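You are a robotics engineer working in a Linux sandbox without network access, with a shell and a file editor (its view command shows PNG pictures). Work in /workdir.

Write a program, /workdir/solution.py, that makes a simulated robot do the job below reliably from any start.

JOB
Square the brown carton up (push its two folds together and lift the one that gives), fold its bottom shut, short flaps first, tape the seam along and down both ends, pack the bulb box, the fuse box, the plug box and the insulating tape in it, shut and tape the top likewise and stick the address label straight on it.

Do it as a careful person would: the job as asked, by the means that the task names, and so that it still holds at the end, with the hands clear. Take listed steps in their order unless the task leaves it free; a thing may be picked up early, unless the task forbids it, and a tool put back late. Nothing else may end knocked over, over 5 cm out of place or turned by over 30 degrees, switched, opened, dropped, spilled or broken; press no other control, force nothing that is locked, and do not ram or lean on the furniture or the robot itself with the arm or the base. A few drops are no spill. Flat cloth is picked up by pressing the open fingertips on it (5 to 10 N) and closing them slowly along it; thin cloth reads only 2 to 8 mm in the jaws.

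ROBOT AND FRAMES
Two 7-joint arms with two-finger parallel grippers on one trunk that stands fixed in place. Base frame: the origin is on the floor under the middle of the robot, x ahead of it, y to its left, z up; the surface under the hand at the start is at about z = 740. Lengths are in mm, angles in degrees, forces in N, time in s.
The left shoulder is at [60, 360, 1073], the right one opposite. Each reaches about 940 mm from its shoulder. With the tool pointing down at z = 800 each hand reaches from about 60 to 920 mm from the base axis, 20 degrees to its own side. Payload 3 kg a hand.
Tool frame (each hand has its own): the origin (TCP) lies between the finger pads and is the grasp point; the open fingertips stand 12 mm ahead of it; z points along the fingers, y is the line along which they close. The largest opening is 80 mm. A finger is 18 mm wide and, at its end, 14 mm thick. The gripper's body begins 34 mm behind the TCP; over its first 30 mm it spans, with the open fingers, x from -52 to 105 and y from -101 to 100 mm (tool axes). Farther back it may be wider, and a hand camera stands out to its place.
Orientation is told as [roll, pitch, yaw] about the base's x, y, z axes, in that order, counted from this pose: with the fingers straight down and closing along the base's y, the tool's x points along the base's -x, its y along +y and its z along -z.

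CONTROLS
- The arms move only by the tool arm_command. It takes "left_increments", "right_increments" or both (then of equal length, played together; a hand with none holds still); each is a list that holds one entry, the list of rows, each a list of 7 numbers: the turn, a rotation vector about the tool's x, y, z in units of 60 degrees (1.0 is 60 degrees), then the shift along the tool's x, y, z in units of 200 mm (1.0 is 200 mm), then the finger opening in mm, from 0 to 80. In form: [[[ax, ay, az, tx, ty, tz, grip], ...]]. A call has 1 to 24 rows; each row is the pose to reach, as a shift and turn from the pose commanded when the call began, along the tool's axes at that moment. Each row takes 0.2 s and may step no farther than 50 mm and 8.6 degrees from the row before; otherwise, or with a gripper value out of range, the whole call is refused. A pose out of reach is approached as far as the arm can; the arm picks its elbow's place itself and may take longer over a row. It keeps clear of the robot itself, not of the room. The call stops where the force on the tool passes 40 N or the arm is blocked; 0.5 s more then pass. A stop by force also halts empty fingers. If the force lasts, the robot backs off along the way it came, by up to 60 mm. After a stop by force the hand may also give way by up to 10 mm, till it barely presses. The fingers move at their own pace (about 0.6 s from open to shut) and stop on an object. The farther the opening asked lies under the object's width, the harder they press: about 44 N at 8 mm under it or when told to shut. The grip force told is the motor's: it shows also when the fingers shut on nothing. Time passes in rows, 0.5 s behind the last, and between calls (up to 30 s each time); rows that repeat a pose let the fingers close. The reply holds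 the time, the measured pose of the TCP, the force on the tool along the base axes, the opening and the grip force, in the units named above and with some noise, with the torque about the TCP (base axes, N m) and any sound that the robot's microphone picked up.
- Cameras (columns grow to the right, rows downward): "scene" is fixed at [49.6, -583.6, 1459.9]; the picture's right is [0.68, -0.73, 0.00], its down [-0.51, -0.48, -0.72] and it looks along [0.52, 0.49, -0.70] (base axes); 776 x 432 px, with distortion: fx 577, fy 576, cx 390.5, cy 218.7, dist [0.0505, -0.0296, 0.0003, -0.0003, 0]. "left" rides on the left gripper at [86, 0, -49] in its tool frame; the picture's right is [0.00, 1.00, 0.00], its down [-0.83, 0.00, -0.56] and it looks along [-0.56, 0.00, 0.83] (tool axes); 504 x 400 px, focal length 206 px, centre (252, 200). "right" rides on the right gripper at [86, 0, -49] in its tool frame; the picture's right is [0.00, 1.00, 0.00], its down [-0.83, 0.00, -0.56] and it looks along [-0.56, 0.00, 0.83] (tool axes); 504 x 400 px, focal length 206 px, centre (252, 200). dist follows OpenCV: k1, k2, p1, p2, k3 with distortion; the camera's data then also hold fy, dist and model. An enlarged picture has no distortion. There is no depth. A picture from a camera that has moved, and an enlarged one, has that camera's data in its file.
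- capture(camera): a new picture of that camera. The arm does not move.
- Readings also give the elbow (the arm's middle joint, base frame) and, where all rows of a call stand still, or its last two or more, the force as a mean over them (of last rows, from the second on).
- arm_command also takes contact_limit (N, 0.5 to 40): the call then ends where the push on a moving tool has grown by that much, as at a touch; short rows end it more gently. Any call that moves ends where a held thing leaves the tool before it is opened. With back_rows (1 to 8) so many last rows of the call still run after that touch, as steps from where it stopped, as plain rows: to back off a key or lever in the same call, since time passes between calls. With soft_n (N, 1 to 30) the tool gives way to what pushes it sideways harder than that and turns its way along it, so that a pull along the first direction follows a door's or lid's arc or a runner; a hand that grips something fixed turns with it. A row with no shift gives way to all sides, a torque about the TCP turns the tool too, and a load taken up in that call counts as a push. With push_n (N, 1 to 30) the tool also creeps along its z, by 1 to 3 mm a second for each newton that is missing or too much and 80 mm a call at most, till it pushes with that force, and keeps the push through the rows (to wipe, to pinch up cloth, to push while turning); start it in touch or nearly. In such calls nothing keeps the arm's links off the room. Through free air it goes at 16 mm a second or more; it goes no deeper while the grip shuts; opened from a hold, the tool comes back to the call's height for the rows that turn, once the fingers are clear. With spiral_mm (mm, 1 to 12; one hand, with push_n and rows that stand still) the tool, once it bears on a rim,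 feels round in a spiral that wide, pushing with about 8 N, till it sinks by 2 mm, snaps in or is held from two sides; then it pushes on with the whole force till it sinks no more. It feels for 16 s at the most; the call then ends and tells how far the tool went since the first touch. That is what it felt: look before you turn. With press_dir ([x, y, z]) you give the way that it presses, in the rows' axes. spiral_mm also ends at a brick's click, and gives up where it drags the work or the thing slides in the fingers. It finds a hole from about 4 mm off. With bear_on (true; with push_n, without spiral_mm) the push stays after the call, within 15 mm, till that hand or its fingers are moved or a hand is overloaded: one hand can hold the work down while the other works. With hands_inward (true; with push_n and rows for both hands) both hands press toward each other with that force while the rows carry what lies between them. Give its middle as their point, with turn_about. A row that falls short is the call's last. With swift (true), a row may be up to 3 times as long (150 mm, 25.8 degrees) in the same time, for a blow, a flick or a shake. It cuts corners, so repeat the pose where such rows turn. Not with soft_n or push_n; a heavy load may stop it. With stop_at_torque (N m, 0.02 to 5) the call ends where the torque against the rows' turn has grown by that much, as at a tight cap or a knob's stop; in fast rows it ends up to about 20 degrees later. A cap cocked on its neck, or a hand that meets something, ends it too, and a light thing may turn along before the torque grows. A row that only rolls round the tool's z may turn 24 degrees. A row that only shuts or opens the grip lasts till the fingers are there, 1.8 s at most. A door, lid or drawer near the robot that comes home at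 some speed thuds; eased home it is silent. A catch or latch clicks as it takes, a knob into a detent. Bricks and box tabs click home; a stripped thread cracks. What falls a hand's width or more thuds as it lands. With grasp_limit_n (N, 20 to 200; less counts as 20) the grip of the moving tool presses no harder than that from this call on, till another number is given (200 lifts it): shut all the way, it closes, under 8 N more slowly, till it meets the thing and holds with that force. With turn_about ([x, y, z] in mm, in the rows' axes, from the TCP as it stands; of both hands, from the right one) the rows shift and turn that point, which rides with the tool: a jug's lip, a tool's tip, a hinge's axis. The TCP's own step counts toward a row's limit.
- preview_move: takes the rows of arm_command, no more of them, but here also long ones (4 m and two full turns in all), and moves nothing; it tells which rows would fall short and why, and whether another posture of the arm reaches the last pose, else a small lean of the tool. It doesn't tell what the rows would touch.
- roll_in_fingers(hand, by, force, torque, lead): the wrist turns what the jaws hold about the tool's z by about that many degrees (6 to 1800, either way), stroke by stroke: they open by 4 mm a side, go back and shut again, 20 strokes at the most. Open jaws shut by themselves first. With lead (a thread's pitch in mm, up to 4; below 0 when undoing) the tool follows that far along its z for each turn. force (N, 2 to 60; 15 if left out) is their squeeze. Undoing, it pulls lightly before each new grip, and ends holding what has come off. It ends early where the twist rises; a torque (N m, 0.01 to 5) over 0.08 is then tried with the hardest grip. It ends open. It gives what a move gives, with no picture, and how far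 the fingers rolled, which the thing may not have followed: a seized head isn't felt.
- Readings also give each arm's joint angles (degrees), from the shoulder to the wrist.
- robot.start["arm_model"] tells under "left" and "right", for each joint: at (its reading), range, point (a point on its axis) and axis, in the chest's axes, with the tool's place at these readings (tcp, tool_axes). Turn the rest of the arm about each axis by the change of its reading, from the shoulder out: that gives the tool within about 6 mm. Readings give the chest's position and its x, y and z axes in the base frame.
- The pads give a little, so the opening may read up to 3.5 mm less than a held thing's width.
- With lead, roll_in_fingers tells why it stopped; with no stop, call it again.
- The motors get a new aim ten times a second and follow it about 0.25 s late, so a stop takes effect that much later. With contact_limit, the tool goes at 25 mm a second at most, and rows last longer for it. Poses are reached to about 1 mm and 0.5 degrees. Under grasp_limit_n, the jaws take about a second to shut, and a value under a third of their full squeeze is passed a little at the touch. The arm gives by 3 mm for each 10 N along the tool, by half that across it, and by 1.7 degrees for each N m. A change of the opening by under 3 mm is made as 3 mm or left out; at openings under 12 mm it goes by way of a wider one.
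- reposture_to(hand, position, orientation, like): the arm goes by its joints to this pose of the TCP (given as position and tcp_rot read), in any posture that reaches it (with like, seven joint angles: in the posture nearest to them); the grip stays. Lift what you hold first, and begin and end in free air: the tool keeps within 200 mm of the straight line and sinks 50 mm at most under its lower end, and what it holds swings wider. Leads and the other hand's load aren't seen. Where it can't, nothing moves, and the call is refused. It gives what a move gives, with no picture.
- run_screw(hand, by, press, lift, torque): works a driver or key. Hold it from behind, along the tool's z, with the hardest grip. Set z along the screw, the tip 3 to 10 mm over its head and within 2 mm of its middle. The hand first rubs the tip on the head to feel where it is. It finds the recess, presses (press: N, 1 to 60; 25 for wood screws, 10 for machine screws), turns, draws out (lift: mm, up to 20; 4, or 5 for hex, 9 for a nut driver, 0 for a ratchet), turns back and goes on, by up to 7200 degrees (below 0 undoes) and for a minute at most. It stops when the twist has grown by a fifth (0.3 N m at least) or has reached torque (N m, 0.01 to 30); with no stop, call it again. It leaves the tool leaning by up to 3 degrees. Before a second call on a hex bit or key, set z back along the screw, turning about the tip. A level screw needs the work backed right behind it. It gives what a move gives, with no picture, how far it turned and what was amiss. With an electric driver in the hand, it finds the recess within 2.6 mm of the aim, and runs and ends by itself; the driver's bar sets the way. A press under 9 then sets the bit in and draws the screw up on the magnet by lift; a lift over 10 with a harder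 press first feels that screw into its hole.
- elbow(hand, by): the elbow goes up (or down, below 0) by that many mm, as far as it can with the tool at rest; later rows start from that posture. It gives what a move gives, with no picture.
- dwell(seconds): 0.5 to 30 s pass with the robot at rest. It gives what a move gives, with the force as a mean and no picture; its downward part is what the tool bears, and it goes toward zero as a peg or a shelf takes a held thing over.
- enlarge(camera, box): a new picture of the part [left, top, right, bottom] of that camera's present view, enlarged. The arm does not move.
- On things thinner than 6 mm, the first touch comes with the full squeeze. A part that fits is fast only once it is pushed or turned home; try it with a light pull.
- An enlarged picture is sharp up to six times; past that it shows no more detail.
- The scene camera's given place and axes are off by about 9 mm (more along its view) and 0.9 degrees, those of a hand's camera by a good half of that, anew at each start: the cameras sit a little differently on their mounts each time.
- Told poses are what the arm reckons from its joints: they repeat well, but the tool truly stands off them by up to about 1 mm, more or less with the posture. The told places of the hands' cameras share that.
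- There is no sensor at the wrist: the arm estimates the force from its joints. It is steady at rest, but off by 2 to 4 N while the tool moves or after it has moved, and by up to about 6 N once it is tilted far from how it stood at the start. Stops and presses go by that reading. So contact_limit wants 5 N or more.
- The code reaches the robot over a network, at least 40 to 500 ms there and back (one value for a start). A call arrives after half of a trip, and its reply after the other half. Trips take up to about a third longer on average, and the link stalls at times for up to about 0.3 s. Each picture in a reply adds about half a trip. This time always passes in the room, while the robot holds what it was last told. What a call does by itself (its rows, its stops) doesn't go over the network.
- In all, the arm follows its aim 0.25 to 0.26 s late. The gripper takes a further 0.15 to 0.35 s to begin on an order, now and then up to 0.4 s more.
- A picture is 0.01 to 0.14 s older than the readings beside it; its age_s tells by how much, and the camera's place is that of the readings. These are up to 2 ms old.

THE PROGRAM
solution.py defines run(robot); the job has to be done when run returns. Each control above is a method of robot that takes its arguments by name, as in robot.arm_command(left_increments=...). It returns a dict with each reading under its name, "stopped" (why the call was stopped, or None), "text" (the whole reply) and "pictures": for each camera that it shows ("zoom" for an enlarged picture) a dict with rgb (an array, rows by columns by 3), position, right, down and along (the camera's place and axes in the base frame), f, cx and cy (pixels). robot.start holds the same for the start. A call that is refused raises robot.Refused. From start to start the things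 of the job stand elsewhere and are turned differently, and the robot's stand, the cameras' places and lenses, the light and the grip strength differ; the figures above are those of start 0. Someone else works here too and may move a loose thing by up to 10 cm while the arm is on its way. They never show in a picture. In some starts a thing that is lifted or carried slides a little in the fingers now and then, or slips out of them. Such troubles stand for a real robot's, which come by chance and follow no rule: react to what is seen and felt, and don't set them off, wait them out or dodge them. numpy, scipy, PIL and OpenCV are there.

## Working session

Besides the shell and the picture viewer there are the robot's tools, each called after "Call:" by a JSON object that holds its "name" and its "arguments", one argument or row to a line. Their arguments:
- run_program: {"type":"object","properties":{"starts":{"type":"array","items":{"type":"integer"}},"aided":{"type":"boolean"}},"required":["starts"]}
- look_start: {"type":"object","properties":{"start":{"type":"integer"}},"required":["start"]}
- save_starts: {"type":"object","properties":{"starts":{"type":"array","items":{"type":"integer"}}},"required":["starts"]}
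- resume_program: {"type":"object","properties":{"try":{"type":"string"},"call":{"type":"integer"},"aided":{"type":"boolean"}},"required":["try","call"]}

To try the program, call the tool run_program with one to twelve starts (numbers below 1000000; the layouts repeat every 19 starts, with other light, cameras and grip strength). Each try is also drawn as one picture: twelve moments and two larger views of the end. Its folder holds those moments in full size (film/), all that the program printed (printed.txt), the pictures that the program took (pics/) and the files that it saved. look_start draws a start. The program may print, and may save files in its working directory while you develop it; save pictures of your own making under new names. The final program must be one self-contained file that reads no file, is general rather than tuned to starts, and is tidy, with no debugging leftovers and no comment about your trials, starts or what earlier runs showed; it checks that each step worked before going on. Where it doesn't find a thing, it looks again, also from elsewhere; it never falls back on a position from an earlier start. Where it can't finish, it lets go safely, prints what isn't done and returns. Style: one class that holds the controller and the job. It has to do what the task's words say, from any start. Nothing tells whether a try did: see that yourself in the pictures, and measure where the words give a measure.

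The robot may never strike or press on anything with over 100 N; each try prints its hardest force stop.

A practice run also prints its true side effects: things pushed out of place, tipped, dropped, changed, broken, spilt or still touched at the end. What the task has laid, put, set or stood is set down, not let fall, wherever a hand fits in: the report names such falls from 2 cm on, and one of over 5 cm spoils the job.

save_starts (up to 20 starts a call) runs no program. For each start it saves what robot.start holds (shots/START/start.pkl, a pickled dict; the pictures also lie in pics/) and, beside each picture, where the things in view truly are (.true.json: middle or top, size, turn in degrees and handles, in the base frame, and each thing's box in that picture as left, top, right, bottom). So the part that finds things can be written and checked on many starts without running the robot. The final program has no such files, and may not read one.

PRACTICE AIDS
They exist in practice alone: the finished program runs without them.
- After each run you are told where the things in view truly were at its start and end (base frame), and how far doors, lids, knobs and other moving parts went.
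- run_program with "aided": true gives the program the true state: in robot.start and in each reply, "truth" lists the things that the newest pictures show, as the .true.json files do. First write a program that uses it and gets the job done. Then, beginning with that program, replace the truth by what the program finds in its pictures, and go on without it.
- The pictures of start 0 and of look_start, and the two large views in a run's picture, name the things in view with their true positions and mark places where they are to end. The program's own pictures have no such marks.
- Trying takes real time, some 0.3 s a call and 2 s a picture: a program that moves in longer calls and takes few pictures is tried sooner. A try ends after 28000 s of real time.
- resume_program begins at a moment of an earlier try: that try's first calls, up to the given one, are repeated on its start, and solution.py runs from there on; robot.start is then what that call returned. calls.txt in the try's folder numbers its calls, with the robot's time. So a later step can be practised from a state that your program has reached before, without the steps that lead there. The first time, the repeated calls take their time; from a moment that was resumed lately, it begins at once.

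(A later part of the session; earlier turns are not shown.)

```bash
cd /workdir; cat src/c2_find.py; cat dry2.py
```

```text
    # ------------------------------------------------------------------ finding things

    @staticmethod
    def camera_pose(target, distance, azimuth, elevation):
        along = heading(azimuth) * cos(elevation) - UP * sin(elevation)
        axes = axes_from(along, np.cross(along, heading(azimuth + 90))) @ CAMERA_AXES.T
        return touching(vec(*target) - distance * along, axes, CAMERA_AT, 80)

    def look(self, hand, solids=None, margin=45):
        """A view from where the hand is: all of it, or enlarged to the solids and a margin round them."""
        if solids is None:
            return self.view_from(hand, self.robot.capture(camera=hand)['pictures'][hand], self.opening(hand))
        position, axes = self.pose(hand)
        lens = self.lens[hand]
        centre = vec(lens['cx'], lens['cy'])
        local = (corners_of(solids) - position - axes @ CAMERA_AT) @ axes @ CAMERA_AXES
        around = np.vstack([local + (margin, margin, 0), local - (margin, margin, 0)])
        pixels = np.clip(centre + lens['f'] * around[:, :2] / np.maximum(around[:, 2:], 30), 0, 2 * centre)
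        half = centre * np.clip((np.ptp(pixels, axis=0) / (2 * centre)).max(), 0.2, 0.99)
        middle = np.clip((pixels.min(0) + pixels.max(0)) / 2, half + 0.5, 2 * centre - half - 0.5)
        reply = self.robot.enlarge(camera=hand, box=[*(middle - half).tolist(), *(middle + half).tolist()])
        return self.view_from(hand, reply['pictures']['zoom'], self.opening(hand))

    def shape_of(self, name):
        if name == 'carton':
            return carton_shape(self.stance, self.skew, self.flaps)
        if name in GOODS:
            return goods_shape(name)
        return {'tape gun': gun_shape, 'label': label_shape, 'leaflet': leaflet_shape}[name]()

    def note(self, name, place):
        """Records where a thing is, and what the arms have to keep clear of there."""
        shape = self.shape_of(name)
        if name == 'carton':
            low, high = corners_of(shape).min(0), corners_of(shape).max(0)
            shape = [solid((low + high) / 2, (high - low) / 2)]
        elif name == 'leaflet':
            shape += [solid((260, 610, 160), (300, 400, 160)), solid((290, -610, 45), (300, 400, 45)),
                      solid((330, 0, 400), (100, 1000, 400))]
        self.places[name] = vec(*place)
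        self.things[name] = placed(shape, place)

    def survey(self):
        """Looks the desk over with both hands, finds the things and how the cameras sit on their mounts."""
        self.things = {'unknown': [solid((600, 0, 820), (400, 900, 80)), solid((950, 0, 900), (280, 900, 150))]}
        self.play([{hand: [(self.aim[hand][0] + vec(-100, 0, 70), FINGERS_DOWN, 80)] for hand in HANDS}])
        tour = [('right', (480, -270, 740), 470, 0, 85), ('right', (520, -520, 760), 420, 10, 85),
                ('right', (650, -270, 780), 460, 55, 56), ('right', (700, -270, 800), 470, 0, 50),
                ('right', (650, -270, 780), 460, -55, 56), ('left', (450, 20, 740), 470, 0, 85),
                ('left', (620, -50, 780), 460, 35, 56), ('left', (700, -120, 800), 470, -30, 50),
                ('left', (580, -130, 780), 460, -90, 56)]
        spare = [('left', (520, 220, 740), 470, 0, 80), ('right', (560, -100, 740), 470, 30, 75),
                 ('right', (420, -450, 740), 470, -20, 80)]
        views = []
        for stops in (tour, spare):
            for hand, target, *way in stops:
                self.perform([{hand: [self.camera_pose(target, *way)]}])
                views += [self.look(hand), self.look(hand, [solid(target, ORIGIN)], 0.48 * way[0])]
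            missing = self.find_things(views)
            if not missing:
                break
        else:
            raise RuntimeError('cannot find the ' + ' or the '.join(missing))
        del self.things['unknown']
        for hand, name in (('right', 'tape gun'), ('left', 'bulb box')):
            target = (self.places[name] + self.places['carton']) / 2 * (1, 1, 0) + TABLE * UP
            self.perform([{hand: [self.camera_pose(target, 240, 0, 75)]}])
            views.append(self.look(hand))
        self.calibrate(views, list(self.places))
        self.desk = self.desk_edge(views[0])

    def find_things(self, views):
        """Finds the things roughly, sets the cameras right by them, and finds them again.  Gives what is missing."""
        areas = {'leaflet': ((780, -200, 0), (250, 300), 25, 25), 'tape gun': ((500, -350, 0), (280, 400), 180, 22),
                 'carton': ((500, -150, -90), (280, 400), 90, 25), 'label': ((600, 50, 0), (300, 400), 90, 16)}
        areas.update({name: ((520, 50, 0), (320, 430), 0 if 'tape' in name else 90, 13) for name in GOODS})
        wide = views[::2]
        steep = [view for view in wide if view['axes'][2, 2] < -0.95]
        known = []
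        for name, area in areas.items():
            found = self.search(wide if name == 'leaflet' else steep, self.shape_of(name), *area, known)
            self.note(name, max(found, key=lambda hit: hit[0])[1])
            known += placed(self.shape_of(name), self.places[name]) * (name != 'carton')
        self.calibrate(views, ['carton', 'tape gun', 'label', 'bulb box', 'fuse box', 'insulating tape'])
        missing = []
        for name, (_, _, turn, step) in areas.items():
            others = [part for other in areas if other != name
                      for part in placed(self.shape_of(other), self.places[other])]
            place = self.locate(views, self.shape_of(name), self.places[name], (2 * step, 8 * step)
                                if name == 'leaflet' else 2 * step, turn if name in GOODS else 15, step, others)
            if place is None:
                missing.append(name)
            else:
                self.note(name, place)
        if 'carton' not in missing:
            self.note('carton', self.short_wall_left(steep, self.places['carton']))
        return missing

    def calibrate(self, views, names):
        """Fits the cameras' mounts and the places of the named things to the views, all together."""
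        shapes = [self.shape_of(name) for name in names]

        def build(values):
            solids = [part for shape, place in zip(shapes, values[12:].reshape(-1, 3)) for part in placed(shape, place)]
            return solids, {'left': values[:6], 'right': values[6:12]}

        start = np.concatenate([self.mounts[hand] for hand in HANDS] + [self.places[name] for name in names])
        values = self.fit(views, build, start, [4, 4, 7, 0.4, 0.4, 0.4] * 2 + [15, 15, 8] * len(names),
                          reaches=(16, 12, 8, 5, 3, 3))[0]
        self.mounts = build(values)[1]
        for name, place in zip(names, values[12:].reshape(-1, 3)):
            self.note(name, place)

    def short_wall_left(self, views, place):
        """The flat carton's place, turned so that its dark slits lie where the shape has them."""
        def darkness(yaw):
            lines = [solid((x, y, 10), ORIGIN) for x in np.arange(-47, -26.0) for y in (-110, -90, -70, 70, 90, 110)]
            points = next(stacked(placed(lines, (*place[:2], yaw))))
            levels = np.array([self.sample(view['rgb'], self.project(view, points)[None])[0].sum(1) for view in views])
            levels = levels.reshape(len(views), -1, 6)
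            return np.mean(1 - (levels.min(1) + 1) / (np.median(levels, 1) + 1))

        return vec(*place[:2], wrap(max((place[2], place[2] + 180), key=darkness)))

    def desk_edge(self, view):
        """How far ahead of the robot the desk begins."""
        xs = np.arange(180, 600.0, 3)
        ys = np.linspace(self.places['tape gun'][1], self.places['label'][1], 40)
        points = np.array([[(x, y, TABLE) for x in xs] for y in ys])
        wood = np.nan_to_num(self.sample(self.likeness(view, 'wood'), self.project(view, points))) > 0.3
        runs = cv2.erode(wood.astype(np.uint8), np.ones((1, 5), np.uint8), anchor=(0, 0))
        return np.percentile(xs[runs.argmax(1)][runs.any(1)], 35)

    def find_near(self, hand, name):
        """Looks for a loose thing from where the hand is.  Gives how far it lies from where it was noted."""
        shape, before = self.shape_of(name), self.places[name]
        others = self.obstacles(name)
        turn = 0 if name == 'insulating tape' else 20
        place = self.locate([self.look(hand, placed(shape, before), 30)], shape, before, 14, turn, 7, others)
        if place is None:
            return None
        self.note(name, place)
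        return np.linalg.norm((place - before) * (1, 1, 0.7))

    def see_carton(self, stance=None, place=None, skew=None, flaps=None):
        """Looks at the carton from both sides and measures it, starting from what is expected."""
        self.expect(stance, place, skew, flaps)
        x, y, _ = self.places['carton']
        target = UP * (self.things['carton'][0][0][2] + 10)
        distance, elevation = (440, 66) if self.skew > 60 else (400, 55)
        legs = [{'left': [self.camera_pose(target, distance, -55, elevation)],
                 'right': [self.camera_pose(target, distance, 50, elevation)]}]
        places = [(x, y, turn) for turn in (0, -15, 15, -30, 30)]
        costs = self.rate(legs, places, but=())[0] + (0, 1, 1, 2, 2)
        for index in costs.argsort()[:3]:
            self.perform(at_place(legs, places[index]))
            for reach, turn in ((30, 10), (140, 45)):
                shape = placed(self.shape_of('carton'), self.places['carton'])
                if self.measure_carton([self.look(hand, shape, reach + 10) for hand in HANDS], reach, turn):
                    return
        raise RuntimeError('cannot find the carton')

    def expect(self, stance=None, place=None, skew=None, flaps=None):
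        self.stance = stance or self.stance
        self.skew = self.skew if skew is None else skew
        self.flaps = self.flaps if flaps is None else vec(*flaps)
        self.note('carton', self.places['carton'] if place is None else place)

    def measure_carton(self, views, reach, turn):
        """Fits the carton's place, its skew and its upper flaps to the views."""
        def build(values):
            return placed(carton_shape(self.stance, values[3], values[4:]), values[:3]), None

        others = self.obstacles('carton')
        flat = self.skew > 80
        spread = (15, 15, 8, 0.01 if flat else 4, *[0.01 if flat else 10] * 4)
        best = (0.0, None)
        for _, place in self.search(views, self.shape_of('carton'), self.places['carton'], reach, turn, 12):
            values, seen, good = self.fit(views, build, [*place, self.skew, *self.flaps], spread, others,
                                          (14, 9, 5, 3))
            best = max(best, (good.sum() / (seen.sum() + 20), values), key=lambda hit: hit[0])
        self.quality = best[0]
        if best[0] < 0.55:
            return False
        self.expect(None, best[1][:3], best[1][3], best[1][4:])
        return True

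"""kinematic dry run of the real program on true layouts: python3 dry2.py 'starts' [v]"""
import sys,time,json,pickle,traceback,os
os.environ['OMP_NUM_THREADS']=os.environ['OPENBLAS_NUM_THREADS']='1'
exec(''.join(open('src/'+f+'.py').read() for f in('a_head','b_motion','c_vision','c2_find','d_job')))
np.set_printoptions(linewidth=200,suppress=True,precision=0)
X=json.load(open('truth19.json')); VERB='v' in sys.argv
LEAF={3:(897,-205,-90),4:(897,-200,-88),10:(947,-255,-90),13:(985,-205,-88)}
def true_places(s):
    T=X[str(s)]; t=T['brown carton']; c=vec(*t['centre'])+75*heading(t['yaw']); o={'carton':vec(c[0],c[1],t['yaw'])}
    for n in GOODS: o[n]=vec(*T[n]['centre'][:2],T[n]['yaw'])
    t=T['red tape gun']; c=vec(*t['centre'])-55*heading(t['yaw'])-18*heading(t['yaw']+90); o['tape gun']=vec(c[0],c[1],t['yaw'])
    t=T['address label']; o['label']=vec(*t['centre'][:2],t['yaw']+90)
    x,y,a=LEAF[s] if s in LEAF else (*T['carton leaflet']['centre'][:2],T['carton leaflet']['yaw'])
    c=vec(x,y,0)-96*heading(a+90); o['leaflet']=vec(c[0],c[1],a+90)
    return o,T.get('box file',{'centre':[1013]})['centre'][0]-813+267
class Fake:
    class Refused(Exception): pass
    def __init__(s,st): s.start=st; s.r=dict(st,text='',stopped=None); s.n=0; s.t=0; s.bad=[]
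    def put(s,h,q,p,R):
        s.r=dict(s.r); s.r.update({h+'_joint angles':list(q),h+'_position':list(p),h+'_tcp_rot':list(Rotation.from_matrix(R@FINGERS_DOWN).as_euler('xyz',degrees=True))})
    def arm_command(s,**k):
        s.n+=1; P=s.P
        for h in HANDS:
            if h+'_increments' not in k: continue
            rows=k[h+'_increments'][0]; p0,R0,_=P.aim[h]; q=vec(*s.r[h+'_joint angles'])[None]; lo,hi=P.chains[h]['range']; m=99; e=0; pp,RR=p0,R0
            for a in rows:
                a=vec(*a); p=p0+R0@a[3:6]*200; R=R0@Rotation.from_rotvec(np.radians(a[:3]*60)).as_matrix()
                assert np.linalg.norm(p-pp)<50 and angle_between(R,RR)<8.6; pp,RR=p,R
                for _ in range(3): q,off=P.toward(h,q,p[None],R[None])
                m=min(m,np.minimum(q-lo,hi-q).min()); e=max(e,off[0])
            s.put(h,q[0],p,R); s.r[h+'_gripper_width']=max(a[6],s.held.get(h,0)) 
            if m<2 or e>5: s.bad.append((s.n,h,round(m),round(e)))
        s.t+=len(rows)*.2+.8; return s.r
    held={}
    def reposture_to(s,hand,position,orientation,like):
        s.n+=1; s.t+=1.6; s.put(hand,like,position,Rotation.from_euler('xyz',orientation,degrees=True).as_matrix()@FINGERS_DOWN); return s.r
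    def dwell(s,seconds): s.n+=1; s.t+=seconds; return s.r
class Dry(Packer):
    def look(s,*a): return None
    def find_things(s,views):
        for n,p in s.true.items(): s.note(n,p)
        return []
    def calibrate(s,*a): pass
    def desk_edge(s,v): return s.edge
    def find_near(s,*a): return 0
    def measure_carton(s,*a): return True
    def station(s,*a):
        t=time.time(); p=Packer.station(s,*a); s.out.append(f"{p}c{s.cost:.0f}"); return p
    def transfers(s,n):
        w=Packer.transfers(s,n); s.out.append(f"{n[:4]}:{w[0][1][0]}{w[0][0]:.0f}" if w else n[:4]+':-'); return w
    def dragging(s,a,b): s.out.append(f'drag{b-a}'); return Packer.dragging(s,a,b)
    def rate(s,legs,places,tries=16,from_here=False,but=('carton',)):
        r=Packer.rate(s,legs,places,tries,from_here,but)
        if from_here and r[0][0]>15: s.out.append(f"!{sys._getframe(2).f_code.co_name}/{sys._getframe(3).f_code.co_name}{r[0][0]:.0f}")
        return r
def dry(s):
    F=Fake(pickle.load(open(f'shots/{s}/start.pkl','rb'))); P=F.P=Dry(F); P.true,P.edge=true_places(s); P.out=[]; t=time.time()
    for name,step in P.steps():
        t1=time.time(); P.out.append('|'+name[:3]+name.split()[-1][:1])
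        try: step()
        except RuntimeError as e:
            P.out.append('FAIL '+str(e)+' @'+'/'.join(f.name for f in traceback.extract_tb(e.__traceback__)[1:])); break
        if VERB: P.out.append('(%.0fs)'%(time.time()-t1))
    print(s,' '.join(P.out).replace('. ',' ').replace('.]',']').replace('  ',' ').replace('  ',' '),f'calls {F.n} t{F.t:.0f} cpu{time.time()-t:.0f}',F.bad[:5],flush=True); return P
if __name__=='__main__':
    for s in eval(sys.argv[1]): dry(s)
```

```bash
cd /workdir; sed -n 1,290p src/d_job.py
```

```text
    # ------------------------------------------------------------------ where to work

    def frame_of(self, across):
        """The carton's place, with the yaw of the way ahead: along its length, or across it."""
        x, y, yaw = self.places['carton']
        return vec(x, y, wrap(yaw + 90 * across, 180))

    def station(self, works, outline, depth, turns, extra=None):
        """The best place for the carton: where the arms can do the works (legs laid out round the origin),
        its outline is clear of other things, and it has so much depth of desk on the robot's side."""
        here = self.places['carton']
        xs = np.arange(self.desk + depth - 10, self.places['leaflet'][0] - 80, 18)
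        ys = self.places['leaflet'][1] + np.arange(-240, 241, 30)
        places = np.array(list(itertools.product(xs, ys, turns)) + [self.frame_of(True), self.frame_of(False)])
        points = np.array([outline @ yawed(place[2]).T for place in places]) + places[:, None] * (1, 1, 0)
        costs = (penalty(gaps(points + (TABLE + 12) * UP, self.obstacles('carton')).min(1), 25, 4)
                 + penalty(places[:, 0] - self.desk - depth, 15, -15) + NO_GO * (np.abs(places[:, 2]) > 50)
                 + 0.01 * np.linalg.norm(places[:, :2] - here[:2], axis=1) + 0.02 * np.abs(places[:, 2]))
        for rating in [lambda some, legs=legs: self.rate(legs, some)[0] for legs in works] + [extra] * bool(extra):
            fit = np.flatnonzero(costs < min(NO_GO, costs.min() + 40))
            if len(fit):
                costs[np.setdiff1d(np.arange(len(costs)), fit)] += NO_GO
                costs[fit] += rating(places[fit])
        self.cost = costs.min()
        if costs.min() >= NO_GO:
            raise RuntimeError('no room on the desk')
        return places[costs.argmin()]

    @staticmethod
    def circle(radius):
        return np.array([radius * heading(turn) for turn in range(0, 360, 15)] + [ORIGIN])

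    @staticmethod
    def rectangle(ahead, aside):
        shares = np.linspace(-1, 1, 11)
        return np.array([(ahead * a, aside * b, 0) for a in shares for b in shares])

    # ------------------------------------------------------------------ squaring

    @staticmethod
    def fold_pose(hand, opened, lift, lean, force, slide):
        """The fingers' sides on one fold of the lying carton.  Its walls are opened by an angle, its long
        lower wall is lifted by another, and the corner that it stands on has slid so far to the right."""
        corner = vec(0, -35 - slide, TABLE + 3.2)
        folds = {'left': corner + 2 * HALF_LENGTH * vec(0, cos(lift), sin(lift)),
                 'right': corner + 2 * HALF_WIDTH * vec(0, -cos(opened - lift), sin(opened - lift))}
        axes = leaning(hand, lean[hand == 'right']) @ yawed(90 * SIDE[hand])
        squeeze = SIDE[hand] * unit(folds['right'] - folds['left']) * force / 2.75
        spot = vec(-8.7 - 3.3 * min(1, 1.3 * sin(min(opened, 90))), 0, 9.5 if hand == 'left' else 5)
        return touching(folds[hand] + squeeze, axes, spot, 40)

    def squaring(self):
        """Push the two folds together and lift the one that gives, past square, for the card springs back."""
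        def over(hand, height):
            return shifted(self.fold_pose(hand, 2, 0, (0, 0), -16, 0), height * UP)

        def away(hand, aside, height):
            return shifted(self.fold_pose(hand, 90, 2, (40, 0), -8, 120), vec(0, SIDE[hand] * aside, height + 22 * (hand == 'left')))

        def arc(rows, step):
            return both(self.fold_pose, rows, step=step, turn=4)

        return [both(over, [(140,), (0,)], step=25), both(self.fold_pose, [(2, 0, (0, 0), 31, 0)], step=3),
                arc([(4, 0, (0, 0), 31, 0), (7, 0, (0, 0), 28, 0), (10, 0, (0, 0), 22, 0), (15, 1, (0, 0), 14, 0),
                     (20, 2, (0, 0), 8, 0)], 4),
                arc([(30, 5, (3, 0), 5, 10), (50, 12, (10, 0), 2, 40), (70, 22, (18, 0), 2, 70),
                     (90, 32, (26, 0), 1, 100), (110, 38, (35, 0), 1, 120), (120, 40, (40, 0), 1, 120),
                     (133, 47, (47, 7), 1, 120)], 8) | {'wait': 20},
                arc([(120, 40, (40, 0), 1, 120), (100, 28, (40, 0), 0, 120), (90, 20, (40, 0), 0, 120)], 8) | {'wait': 15},
                arc([(88, 13, (40, 0), -3, 120)], 5),
                both(away, [(0, 0), (25, 0)], step=5), both(away, [(50, 200)])]

    def dragging(self, start, end):
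        """Slide the flat carton under the fingertips of both hands."""
        flipped = abs(wrap(start[2])) > 100
        start, end = (place - (0, 0, 180 * np.sign(start[2]) * flipped) for place in (start, end))

        def press(hand, place, height):
            top = TABLE + (9 if (hand == 'left') != flipped else 12.4)
            return touching(vec(place[0], place[1], top + height) + yawed(place[2]) @ LEFT * 130 * SIDE[hand],
                            yawed(place[2] - 90 * SIDE[hand]) @ FINGERS_DOWN, vec(0, 0, 12), 40)

        return [both(press, [(start, 130), (start, 15)]), both(press, [(start, -3.5)], step=4, hold=1),
                both(press, [(start + share * (end - start), -3.5) for share in np.linspace(0, 1, 7)], step=12, turn=4),
                both(press, [(end, 15)], step=6), both(press, [(end, 130)])]

    def square_up(self):
        outline = self.rectangle(128, 215)
        standing = at_place(self.standing_up(ORIGIN, ORIGIN), (0, -45, 0))
        for _ in range(6):
            here = self.places['carton'] + (0, 0, 90)
            here[2] = wrap(here[2])
            if abs(here[2]) < 45 and sum(self.rate(legs, [here])[0][0] for legs in (self.squaring(), standing)) < 15:
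                break
            goal = self.station([self.squaring(), standing], outline, 105, (-10, 0, 10, 20))
            if np.abs(goal - here).max() < 8:
                break
            ways = [here + (goal - here) * vec(x, y, min(turn, 80 / max(abs(goal[2] - here[2]), 1)))
                    for x, y, turn in ((1, 1, 1), (1, 1, 0), (0, 1, 0), (1, 0, 0), (0.5, 0.5, 0))]
            end = next((way for way in ways if np.abs(way - here).max() > 5 and self.free_to_slide(here, way)), None)
            if end is None:
                raise RuntimeError('no room to slide the flat carton')
            self.perform(self.dragging(here, end))
            self.see_carton(place=end - (0, 0, 90))
        self.perform(at_place(self.squaring(), here))
        self.see_carton('lying', here + yawed(here[2]) @ vec(0, -45, 0) - (0, 0, 90), 0)
        if abs(self.skew) > 12:
            raise RuntimeError('the carton did not stay square')

    def free_to_slide(self, start, end):
        outline = self.rectangle(126, 187)
        rooms = [gaps(outline @ yawed(place[2]).T + vec(place[0], place[1], TABLE + 6), self.obstacles('carton')).min()
                 for place in np.linspace(start, end, 12)]
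        return min(rooms) > min(rooms[0] - 1, 8)

    # ------------------------------------------------------------------ turning the carton

    @staticmethod
    def pad_pose(hand, place, level, half, lean, tilt, offset):
        """The edge of the outer finger's pad on a side wall; the offset from the middle tilts with the hand."""
        turn = yawed(place[2]) @ about(LEFT, tilt)
        point = vec(place[0], place[1], level) + turn @ (offset + SIDE[hand] * half * LEFT)
        return touching(point, turn @ leaning(hand, lean), vec(0, SIDE[hand] * 40, 12), 80)

    def standing_up(self, start, end):
        """Take the lying carton by its end walls and stand it on its far flaps."""
        low, high = MIDDLE_LEVEL['lying'], MIDDLE_LEVEL['inverted']
        grip = HALF_LENGTH - 0.5

        def pads(hand, place, level, half, tilt):
            return self.pad_pose(hand, place, level, half, 40, tilt, about(LEFT, 15) @ UP * 47)

        swing = [(start + share * (end - start), TABLE + (low - TABLE) * cos(90 * share)
                  + (high - TABLE) * sin(90 * share) + (22 if share < 1 else 10), grip, 90 * share - 15)
                 for share in np.linspace(0, 1, 10)]
        return [both(pads, [(start, low + 100, 130, -15), (start, low, 130, -15)]),
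                both(pads, [(start, low, grip, -15)], step=4, hold=2), both(pads, swing, step=20, turn=5),
                both(pads, [(end, high, grip, 75)], step=4, hold=1), both(pads, [(end, high, 126, 75)], step=5),
                both(pads, [(end, high + 150, 135, 75), (end, high + 170, 145, 55)])]

    def stand_up(self):
        start = self.frame_of(True)
        end = self.station([self.short_folding('inverted'), self.standing_up(ORIGIN, ORIGIN)[2:]], self.circle(140),
                           85, (-10, 0, 10, 20))
        self.perform(self.standing_up(start, end))
        self.see_carton('inverted', end - (0, 0, 90), 0, (0, 0, 0, 0))

    def tipping(self, start, end, second):
        """Take the carton by its long walls and tip it a quarter turn toward the robot."""
        before, after = (MIDDLE_LEVEL[stance] for stance in (('inverted', 'on end'), ('on end', 'upright'))[second])
        contact, grip, lift, rise = (((0, 0, 34), 73.5, 10, 0), ((25, 0, 95.5), 70, 15, 45))[second]

        def pads(hand, place, level, half, tilt):
            return self.pad_pose(hand, place, level, half, 55, tilt, about(LEFT, -55) @ contact)

        ahead = heading(end[2])
        swing = [(start + share * (end + 25 * second * ahead - start), TABLE + (before - TABLE) * cos(90 * share)
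                  + (after - TABLE) * sin(90 * share) + lift + rise * share + 3.5 * second * share, grip, 55 - 90 * share)
                 for share in np.linspace(0, 1, 13)]
        return [both(pads, [(start, before + 90, 105, 55), (start, before, 97, 55)]),
                both(pads, [(start, before, grip, 55)], step=4, hold=2), both(pads, swing, step=20, turn=5),
                both(pads, [(end + 5 * second * ahead, after + 10 + 18 * second, grip, -35),
                            (end, after + 3.5 * second, grip, -35)], step=5, hold=1),
                both(pads, [(end, after + 3.5 * second, 94, -35)], step=5),
                both(pads, [(end - 25 * ahead, after + 35, 115, -35), (end + 20 * ahead, after + 130 + 60 * second, 145, -5)])]

    def turn_over(self):
        """Two quarter turns bring the taped bottom down."""
        start = self.frame_of(False)
        end = self.station([self.tipping(ORIGIN, ORIGIN, 0)[2:], self.tipping(ORIGIN, ORIGIN, 1)[:3]],
                           self.rectangle(150, 85), 70, (-10, 0, 10, 20))
        self.perform(self.tipping(start, end, 0))
        self.see_carton('on end', end + (0, 0, 180), 0, (0, 0, 0, 0))
        start = self.frame_of(False)
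        end = self.station([self.tipping(ORIGIN, ORIGIN, 1)[2:], self.spreading()], self.circle(140), 110,
                           (-10, 0, 10, 20), self.packing_costs)
        self.perform(self.tipping(start, end, 1))
        self.see_carton('upright', end, 0, (0, 0, 0, 0))

    def carrying(self, hand, side, flip, end):
        """Pinch one upright long flap and carry the carton along the desk to a place."""
        start = self.places['carton']
        spot = vec(0, side * (HALF_WIDTH + CARD / 2 - 55 * sin(self.flaps[1 + side])),
                   MIDDLE_LEVEL[self.stance] + LONG_WALL + 55)

        def pinch(share, height, opening):
            place = start + share * (end - start)
            return (vec(place[0], place[1], height) + yawed(place[2]) @ spot,
                    yawed(place[2] + flip) @ FINGERS_DOWN, opening)

        return [{hand: [pinch(0, 80, 40), pinch(0, 0, 40)], 'step': 20}, {hand: [pinch(0, 0, 0)], 'hold': 4},
                {hand: [pinch(share, 2, 0) for share in np.linspace(0, 1, 11)] + [pinch(1, 0, 0)], 'step': 12, 'turn': 4},
                {hand: [pinch(1, 0, 40)], 'hold': 3}, {hand: [pinch(1, 80, 40)], 'step': 25}]

    def carry_to(self, frame, across):
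        """Turns the carton and sets it at a station, with its length along the way ahead or across it."""
        yaw = self.places['carton'][2]
        turn = wrap(frame[2] + 90 * across - yaw, 180)
        ends = [vec(*frame[:2], yaw + change) for change in (turn, turn - 180 * np.sign(turn))]
        plans = [(self.carrying(hand, side, flip, end), end)
                 for hand, side, flip, end in itertools.product(HANDS, (-1, 1), (0, 180), ends) if abs(end[2] - yaw) < 135]
        legs, end = min(plans, key=lambda plan: self.rate(plan[0], [ORIGIN], 30)[0][0] + 0.02 * abs(plan[1][2] - yaw))
        self.perform(legs)
        self.see_carton(place=end)

    # ------------------------------------------------------------------ flaps

    @staticmethod
    def flap_pose(hand, stance, long, angle, radius, lean, gap=0, hook=False):
        """The inner fingertip on the flap at the hand's side: on its outside, or hooked behind it."""
        k = SIDE[hand]
        hinge = vec(0, k * ((HALF_WIDTH if long else HALF_LENGTH) + CARD / 2),
                    MIDDLE_LEVEL[stance] + (LONG_WALL if long else SHORT_WALL))
        tip, outside = vec(0, -k * sin(angle), cos(angle)), vec(0, k * cos(angle), sin(angle))
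        edge = 52 if angle + lean < 90 and not hook else 40
        return touching(hinge + radius * tip + outside * (CARD / 2 + gap) * (-1 if hook else 1),
                        leaning(hand, lean), vec(0, -k * edge, 12), 80)

    def short_folding(self, stance):
        """Both short flaps, pressed well past level and held there, so that they spring back to level."""
        def tips(hand, *row):
            return self.flap_pose(hand, stance, False, *row)

        return [both(tips, [(0, 140, 30, 25), (0, 50, 30, 18)], step=25),
                both(tips, [(angle, 50, 30 - angle / 6) for angle in range(0, 91, 10)], step=8),
                both(tips, [(angle, 48 - (angle - 90) * 0.15, 15) for angle in range(100, 151, 10)], step=12, wait=15),
                both(tips, [(angle, 45, 15) for angle in range(140, 64, -15)], step=12),
                both(tips, [(50, 50, 20), (10, 150, 30)], step=25)]

    def long_folding(self, stance):
        def tips(hand, *row):
            return self.flap_pose(hand, stance, True, *row)

        return [both(tips, [(0, 150, 42, 25), (0, 52, 42, 18)]),
                both(tips, [(angle, 52 - angle / 9, 42) for angle in range(0, 91, 10)], step=8, wait=12),
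                both(tips, [(75, 45, 42), (60, 48, 42), (45, 50, 42, 5), (20, 150, 42, 20)], step=15)]

    def spreading(self):
        """Bend the long flaps outward, to make room for the hand."""
        def hooks(hand, *row):
            return self.flap_pose(hand, 'upright', True, *row, hook=True)

        return [both(hooks, [(0, 150, 22, 12), (0, 56, 22, 12)], step=25),
                both(hooks, [(-angle, 56, 22 - angle / 8) for angle in range(10, 91, 10)], step=8, wait=12),
                both(hooks, [(-60, 56, 11), (-35, 56, 11, 5), (-15, 150, 11)], step=15)]

    def raising(self):
        """Bring the long flaps back upright."""
        def tips(hand, *row):
            return self.flap_pose(hand, 'upright', True, *row)

        return [both(tips, [(-35, 170, 35, 20), (-50, 100, 35, 20), (-50, 62, 35, 14)], step=20),
                both(tips, [(angle, 60, 35) for angle in (-40, -30, -20, -10, 0, 10, 17)], step=8, hold=10),
                both(tips, [(-10, 60, 35, 5), (-15, 150, 35, 10)], step=15)]

    def fold_shut(self):
        """Short flaps first, then the long ones, at the place where the seam will be taped."""
        if self.stance == 'upright':
            self.carry_to(self.station([self.short_folding('upright')], self.circle(140), 85, (-10, 0, 10, 20)), True)
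        for _ in range(3):
            self.perform(at_place(self.short_folding(self.stance), self.frame_of(True)))
            self.see_carton(flaps=(self.flaps[0], 90, self.flaps[2], 90))
            if min(self.flaps[1::2]) > 83:
                break
        else:
            raise RuntimeError('the short flaps do not stay down')
        self.loads['right'] = GUN_SPHERES
        taping = lambda places: self.rate(self.taping(), places)[0]
        later = self.tipping(ORIGIN, ORIGIN, 0)[:2] if self.stance == 'inverted' else self.label_laying('left', 1)

        def rest(places):
            self.loads['right'] = GUN_SPHERES[:0]
            return self.rate(self.long_folding(self.stance), places)[0] + self.rate(later, places, 30)[0]

        self.carry_to(self.station([self.taping()], self.circle(140), 112, (-10, 0, 10, 20, 30), rest), False)
        self.perform(at_place(self.long_folding(self.stance), self.frame_of(False)))
        self.see_carton(flaps=(51, 90, 51, 90))
        if min(self.flaps[::2]) < 35:
            raise RuntimeError('the long flaps do not fold')

    # ------------------------------------------------------------------ taping

    def taping(self):
        """One stroke of the gun: up the far end, along the seam and down the near end, then away till the
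        tape parts.  The left hand holds the flaps down, first ahead of the roller and then behind it."""
        top = MIDDLE_LEVEL[self.stance] + LONG_WALL + CARD / 2

        def gun(x, z, tilt):
            along, aside = vec(-sin(tilt), 0, -cos(tilt)), vec(cos(tilt), 0, -sin(tilt))
            return touching(vec(x, 0, top + z), axes_from(np.cross(-along, aside), aside), ROLLER, 0)
```

```bash
cd /workdir; sed -n 290,520p src/d_job.py
```

```text
            return touching(vec(x, 0, top + z), axes_from(np.cross(-along, aside), aside), ROLLER, 0)

        def pressed(x, z, normal, tilt, force):
            roller = vec(x, 0, z) + ROLLER_RADIUS * normal
            shaft = gun(0, 0, tilt)[1] @ unit(ROLLER)
            give = force * (0.4 * (normal @ shaft) * shaft + 2.0 * (normal - (normal @ shaft) * shaft))
            return gun(*(roller - give)[::2], tilt)

        def holder(x, z, azimuth):
            axes = yawed(azimuth) @ about(LEFT, 28) @ yawed(180) @ FINGERS_DOWN
            return touching(vec(x, 0, top + z), axes, vec(9, 0, 12), 80)

        end = HALF_LENGTH + CARD
        return [
            {'left': [holder(-50, 100, 126)], 'right': [gun(140, 110, 8)]},
            {'left': [holder(-50, -1.5, 126)], 'step': 8, 'hold': 2},
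            {'right': [gun(140, 40, 8), gun(137, -52, 8)], 'step': 15},
            {'right': [pressed(end, -52, AHEAD, 8, 8)], 'step': 3, 'hold': 3},
            {'right': [pressed(end, -8, AHEAD, 8, 8)], 'step': 5, 'hold': 2},
            {'right': [gun(112, 14, 8)], 'step': 3, 'hold': 2},
            {'right': [gun(95, 13, -11)], 'step': 12, 'turn': 4, 'hold': 2},
            {'right': [pressed(93, 0, UP, -11, 10)], 'step': 2, 'hold': 2},
            {'right': [pressed(55, 0, UP, -11, 10)], 'step': 6, 'hold': 2},
            {'left': [holder(-50, 20, 126)], 'step': 5, 'hold': 2},
            {'left': [shifted(holder(0, 60, 100), 150 * LEFT)]},
            {'right': [pressed(0, 0, UP, -20, 10), pressed(-50, 0, UP, -35, 7), pressed(-100, 0, UP, -50, 7)],
             'step': 10, 'turn': 3, 'hold': 2},
            {'left': [holder(60, 50, 80)]},
            {'left': [holder(60, -3, 80)], 'step': 6, 'hold': 2},
            {'right': [gun(-110, 7, -50), gun(-128, 7, -50), gun(-144, 7, -50)], 'step': 4, 'hold': 2},
            {'right': [gun(-140, -8, -50), gun(-125, -12, -50), gun(-115, -12, -50)], 'step': 4, 'hold': 2},
            {'right': [gun(-115, -56, -50)], 'step': 5, 'hold': 2},
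            {'right': [gun(-150, -55, -50), gun(-180, -55, -40), gun(-205, -55, -25), gun(-230, -55, -12),
                       gun(-255, -55, 0)], 'step': 10, 'turn': 3, 'hold': 1},
            {'right': [gun(-250, 100, 0)], 'step': 25},
            {'left': [holder(60, 130, 80)], 'step': 15}]

    @staticmethod
    def at_gun(place, height, opening):
        return vec(place[0], place[1], TABLE + 29 + height), yawed(place[2]) @ FINGERS_DOWN, opening

    def tape(self):
        home = self.places['tape gun']
        at = lambda height, opening: self.at_gun(self.places['tape gun'], height, opening)
        self.stage_without('tape gun', [{'right': [at(150, 60), at(0, 60), at(200, 0)]}])
        self.play([{'right': [at(150, 60)]}])
        self.find_near('right', 'tape gun')
        self.play([{'right': [at(150, 60), at(50, 60)]}, {'right': [at(0, 60)], 'step': 12},
                   {'right': [at(0, 0)], 'hold': 5, 'options': {'grasp_limit_n': 200}},
                   {'right': [at(260, 0)], 'step': 25}])
        del self.things['tape gun']
        self.loads['right'] = GUN_SPHERES
        self.perform(at_place(self.taping(), self.frame_of(False)))
        self.expect(flaps=(90, 90, 90, 90))
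        at = lambda height, opening: self.at_gun(home, height, opening)
        self.stage([{'right': [at(260, 0), at(100, 0)]}])
        self.play([{'right': [at(30, 0)]}, {'right': [at(0, 0)], 'step': 5, 'hold': 2}, {'right': [at(0, 60)], 'hold': 3},
                   {'right': [at(150, 60)], 'step': 25}])
        self.loads['right'] = GUN_SPHERES[:0]
        self.note('tape gun', home)
        self.find_near('right', 'tape gun')
        self.see_carton()

    def stage_without(self, name, legs):
        costs, postures = self.rate(legs, [ORIGIN], 150, True, (name, 'carton'))
        if costs[0] >= NO_GO:
            raise RuntimeError('no posture of the arms fits')
        self.stage(legs, postures[0])

    # ------------------------------------------------------------------ packing

    def packing_costs(self, places):
        """How well the goods can be brought to a carton at each of the places."""
        puts = {hand: np.min([self.rate([{hand: [(vec(0, 10 * k, z), yawed(-90 * k) @ FINGERS_DOWN @ about(LEFT, 18), 60)
                                                  for z in (990, 800)]}], places)[0] for k in (-1, 1)], 0)
                for hand in HANDS}
        costs = 0
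        for name in GOODS:
            x, y, _ = self.places[name]
            spots = [(x, y, yaw) for yaw in range(0, 360, 45)]
            picks = {hand: np.sort(self.rate([{hand: [(UP * z, FINGERS_DOWN, 60) for z in (980, 790)]}], spots,
                                             but=list(self.things))[0])[2] for hand in HANDS}
            costs += np.minimum(np.min([picks[hand] + puts[hand] for hand in HANDS], 0), 30) / 2
            costs += penalty(np.linalg.norm(places[:, :2] - (x, y), axis=1), 260, 120) / 2
        return costs

    def transfers(self, name):
        """Ways to take one of the goods and set it in the carton: (cost, hand, grasp, release)."""
        size = GOODS[name][0]
        aside, level, longest = SLOTS[name]
        frame = self.frame_of(False)
        walls = [(c - 15 * a[:, 1], a, h + (0, 15, 0), None, 4) for index, (c, a, h, _, _) in
                 enumerate(placed(self.shape_of('carton'), self.places['carton'])) if index in (0, 1, 6, 7)]
        around = self.obstacles(name, 'carton') + [solid((0, 0, TABLE - 48), (2000, 2000, 50))]
        around += placed(self.shape_of('carton'), self.places['carton'])
        ways = []
        for turn in range(0, 360, 30 if name == 'insulating tape' else 90):
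            length, width = size[:2] if turn % 180 == 0 else size[1::-1]
            if width > 70 or length > longest:
                continue
            opening = min(80, width + 20)
            points = hand_points(opening)
            reach = 0 if name == 'insulating tape' else length / 2 - 12

            def poses(place, yaw, base, pitch, offset):
                return (vec(place[0], place[1], base + size[2] - 4) - offset * heading(yaw),
                        yawed(yaw) @ FINGERS_DOWN @ about(LEFT, pitch), opening)

            def room(pose, solids):
                return gaps(pose[0] + points @ pose[1].T + UP * vec(0, 25, 50, 80)[:, None, None], solids).min()

            holds = list(itertools.product((5, 10, 15, 20, 25), np.unique(np.linspace(-reach, reach, 5))))
            grasps = [poses(self.places[name], self.places[name][2] + turn, TABLE, *hold) for hold in holds]
            taking = penalty(np.array([room(pose, around) for pose in grasps]), 12, 2)
            for k in (-1, 1):
                releases = [poses(frame + aside * heading(frame[2] + 90), frame[2] - 90 * k, level, *hold) for hold in holds]
                costs = (taking + penalty(np.array([room(pose, walls) for pose in releases]), 12, 2)
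                         + [0.02 * pitch + 0.03 * abs(offset) for pitch, offset in holds])
                best = costs.argmin()
                if costs[best] < NO_GO:
                    for hand in HANDS:
                        ways.append((costs[best] + sum(self.rate([{hand: [self.over(pose), pose]}], [ORIGIN], 24,
                                                                 but=list(GOODS) + ['carton', 'label'])[0][0]
                                                       for pose in (grasps[best], releases[best])),
                                     hand, grasps[best], releases[best]))
        return sorted(ways, key=lambda way: way[0])

    @staticmethod
    def over(pose):
        return shifted(pose, UP * (990 - pose[0][2]))

    def pack(self):
        self.perform(at_place(self.spreading(), self.frame_of(False)))
        self.see_carton(flaps=(-51, 0, -51, 0))
        for name in GOODS:
            ways = self.transfers(name)
            self.cost = ways[0][0] if ways else None
            if not ways or ways[0][0] >= NO_GO:
                raise RuntimeError('cannot take the ' + name)
            _, hand, grasp, release = ways[0]
            everything = list(GOODS) + ['carton', 'label']
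            legs = [{hand: [self.over(grasp), grasp]}]
            self.stage(legs, self.rate(legs, [ORIGIN], 150, True, everything)[1][0])
            self.play([{hand: [shifted(grasp, 110 * UP)]}])
            before = self.places[name]
            self.find_near(hand, name)
            change = self.places[name] - before
            turn = yawed(change[2])
            grasp = (self.places[name] * (1, 1, 0) + turn @ (grasp[0] - before * (1, 1, 0)), turn @ grasp[1], grasp[2])
            self.play([{hand: [shifted(grasp, 45 * UP)]}, {hand: [grasp], 'step': 10},
                       {hand: [shifted(grasp, 0, 0)], 'hold': 5, 'options': {'grasp_limit_n': 20}},
                       {hand: [shifted(self.over(grasp), 0, 0)]}])
            del self.things[name]
            self.loads[hand] = np.array([(0, 0, 10, 55)])
            legs = [{hand: [self.over(release), shifted(release, 120 * UP)]}]
            self.stage(legs, self.rate([{hand: [self.over(release), release]}], [ORIGIN], 150, True, everything)[1][0])
            self.move(step=10, hold=2, options={'contact_limit': 8}, **{hand: [shifted(release, 2 * UP, 0)]})
            self.loads[hand] = np.zeros((0, 4))
            self.play([{hand: [shifted(self.aim[hand], 0, release[2] - 6)], 'hold': 3},
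                       {hand: [shifted(self.over(release), 0, release[2] - 6)], 'step': 20}])
        self.see_carton()
        self.perform(at_place(self.raising(), self.frame_of(False)))
        self.see_carton(flaps=(0, 0, 0, 0))

    # ------------------------------------------------------------------ the label

    @staticmethod
    def label_pose(edge, flip, x, z, pitch, opening):
        """Fingers one over the other, their tips so far beyond and above the label's near edge."""
        axes = axes_from(vec(cos(pitch), 0, -sin(pitch)), flip * vec(sin(pitch), 0, cos(pitch)))
        return touching(edge + vec(x, 0, z), axes, vec(0, 0, 12), opening)

    def label_taking(self, hand, flip):
        def tips(*rows):
            return [self.label_pose(vec(-57, 0, LABEL_LEVEL), flip, x, z, 38, opening) for x, z, opening in rows]

        return [{hand: tips((-50, 110, 30), (-35, 3, 30)), 'step': 15}, {hand: tips((14, 0, 30)), 'step': 5, 'hold': 1},
                {hand: tips((19, 12, 30)), 'step': 4}, {hand: tips((19, 13, 0)), 'hold': 6},
                {hand: tips((21, 28, 0), (27, 38, 0), (29, 51, 0), (35, 62, 0)), 'step': 4},
                {hand: tips((35, 150, 0)), 'step': 8}]

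    def label_laying(self, hand, flip):
        top = MIDDLE_LEVEL['upright'] + LONG_WALL + CARD / 2

        def tips(*rows):
            return [self.label_pose(vec(-57, 37, top), flip, *row) for row in rows]

        return [{hand: tips((48, 150, 38, 0), (48, 80, 38, 0)), 'step': 6, 'hold': 1},
                {hand: tips((47, 72, 38, 0), (36, 62, 38, 0), (30, 50, 40, 0), (28, 38, 42, 0), (26, 28, 46, 0),
                            (26, 20, 50, 0)), 'step': 3, 'hold': 1},
                {hand: tips((26, 20, 50, 12)), 'hold': 3}, {hand: tips((0, 45, 50, 12)), 'step': 3},
                {hand: tips((-30, 110, 50, 12)), 'step': 10}]

    def label(self):
        frame = self.frame_of(False)
        hand, flip = min(itertools.product(HANDS, (1, -1)), key=lambda way: (
            self.rate(self.label_taking(*way), [self.places['label']], 60, but=['label'])[0][0]
            + self.rate(self.label_laying(*way), [frame], 60)[0][0]))
        self.stage_without('label', at_place(self.label_taking(hand, flip), self.places['label']))
        self.play(at_place(self.label_taking(hand, flip), self.places['label']))
        self.loads[hand] = np.array([(0, -flip * 30, 45, 55)])
        self.stage(at_place(self.label_laying(hand, flip), frame))
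        self.play(at_place(self.label_laying(hand, flip), frame))
        self.loads[hand] = np.zeros((0, 4))
        self.see_carton()

    # ------------------------------------------------------------------ the job

    def steps(self):
        return [('finding the things', self.survey), ('squaring the carton', self.square_up),
                ('standing it up', self.stand_up), ('folding the bottom', self.fold_shut),
                ('taping the bottom', self.tape), ('turning it over', self.turn_over), ('packing', self.pack),
                ('folding the top', self.fold_shut), ('taping the top', self.tape), ('labelling', self.label)]

    def run(self):
        steps = self.steps()
        for number, (_, step) in enumerate(steps):
            try:
                step()
            except (RuntimeError, self.robot.Refused) as trouble:
                print(f'Stopped: {trouble}. Not done: ' + ', '.join(name for name, _ in steps[number:]) + '.')
                return
        self.stage([], {})


def run(robot):
    Packer(robot).run()
```

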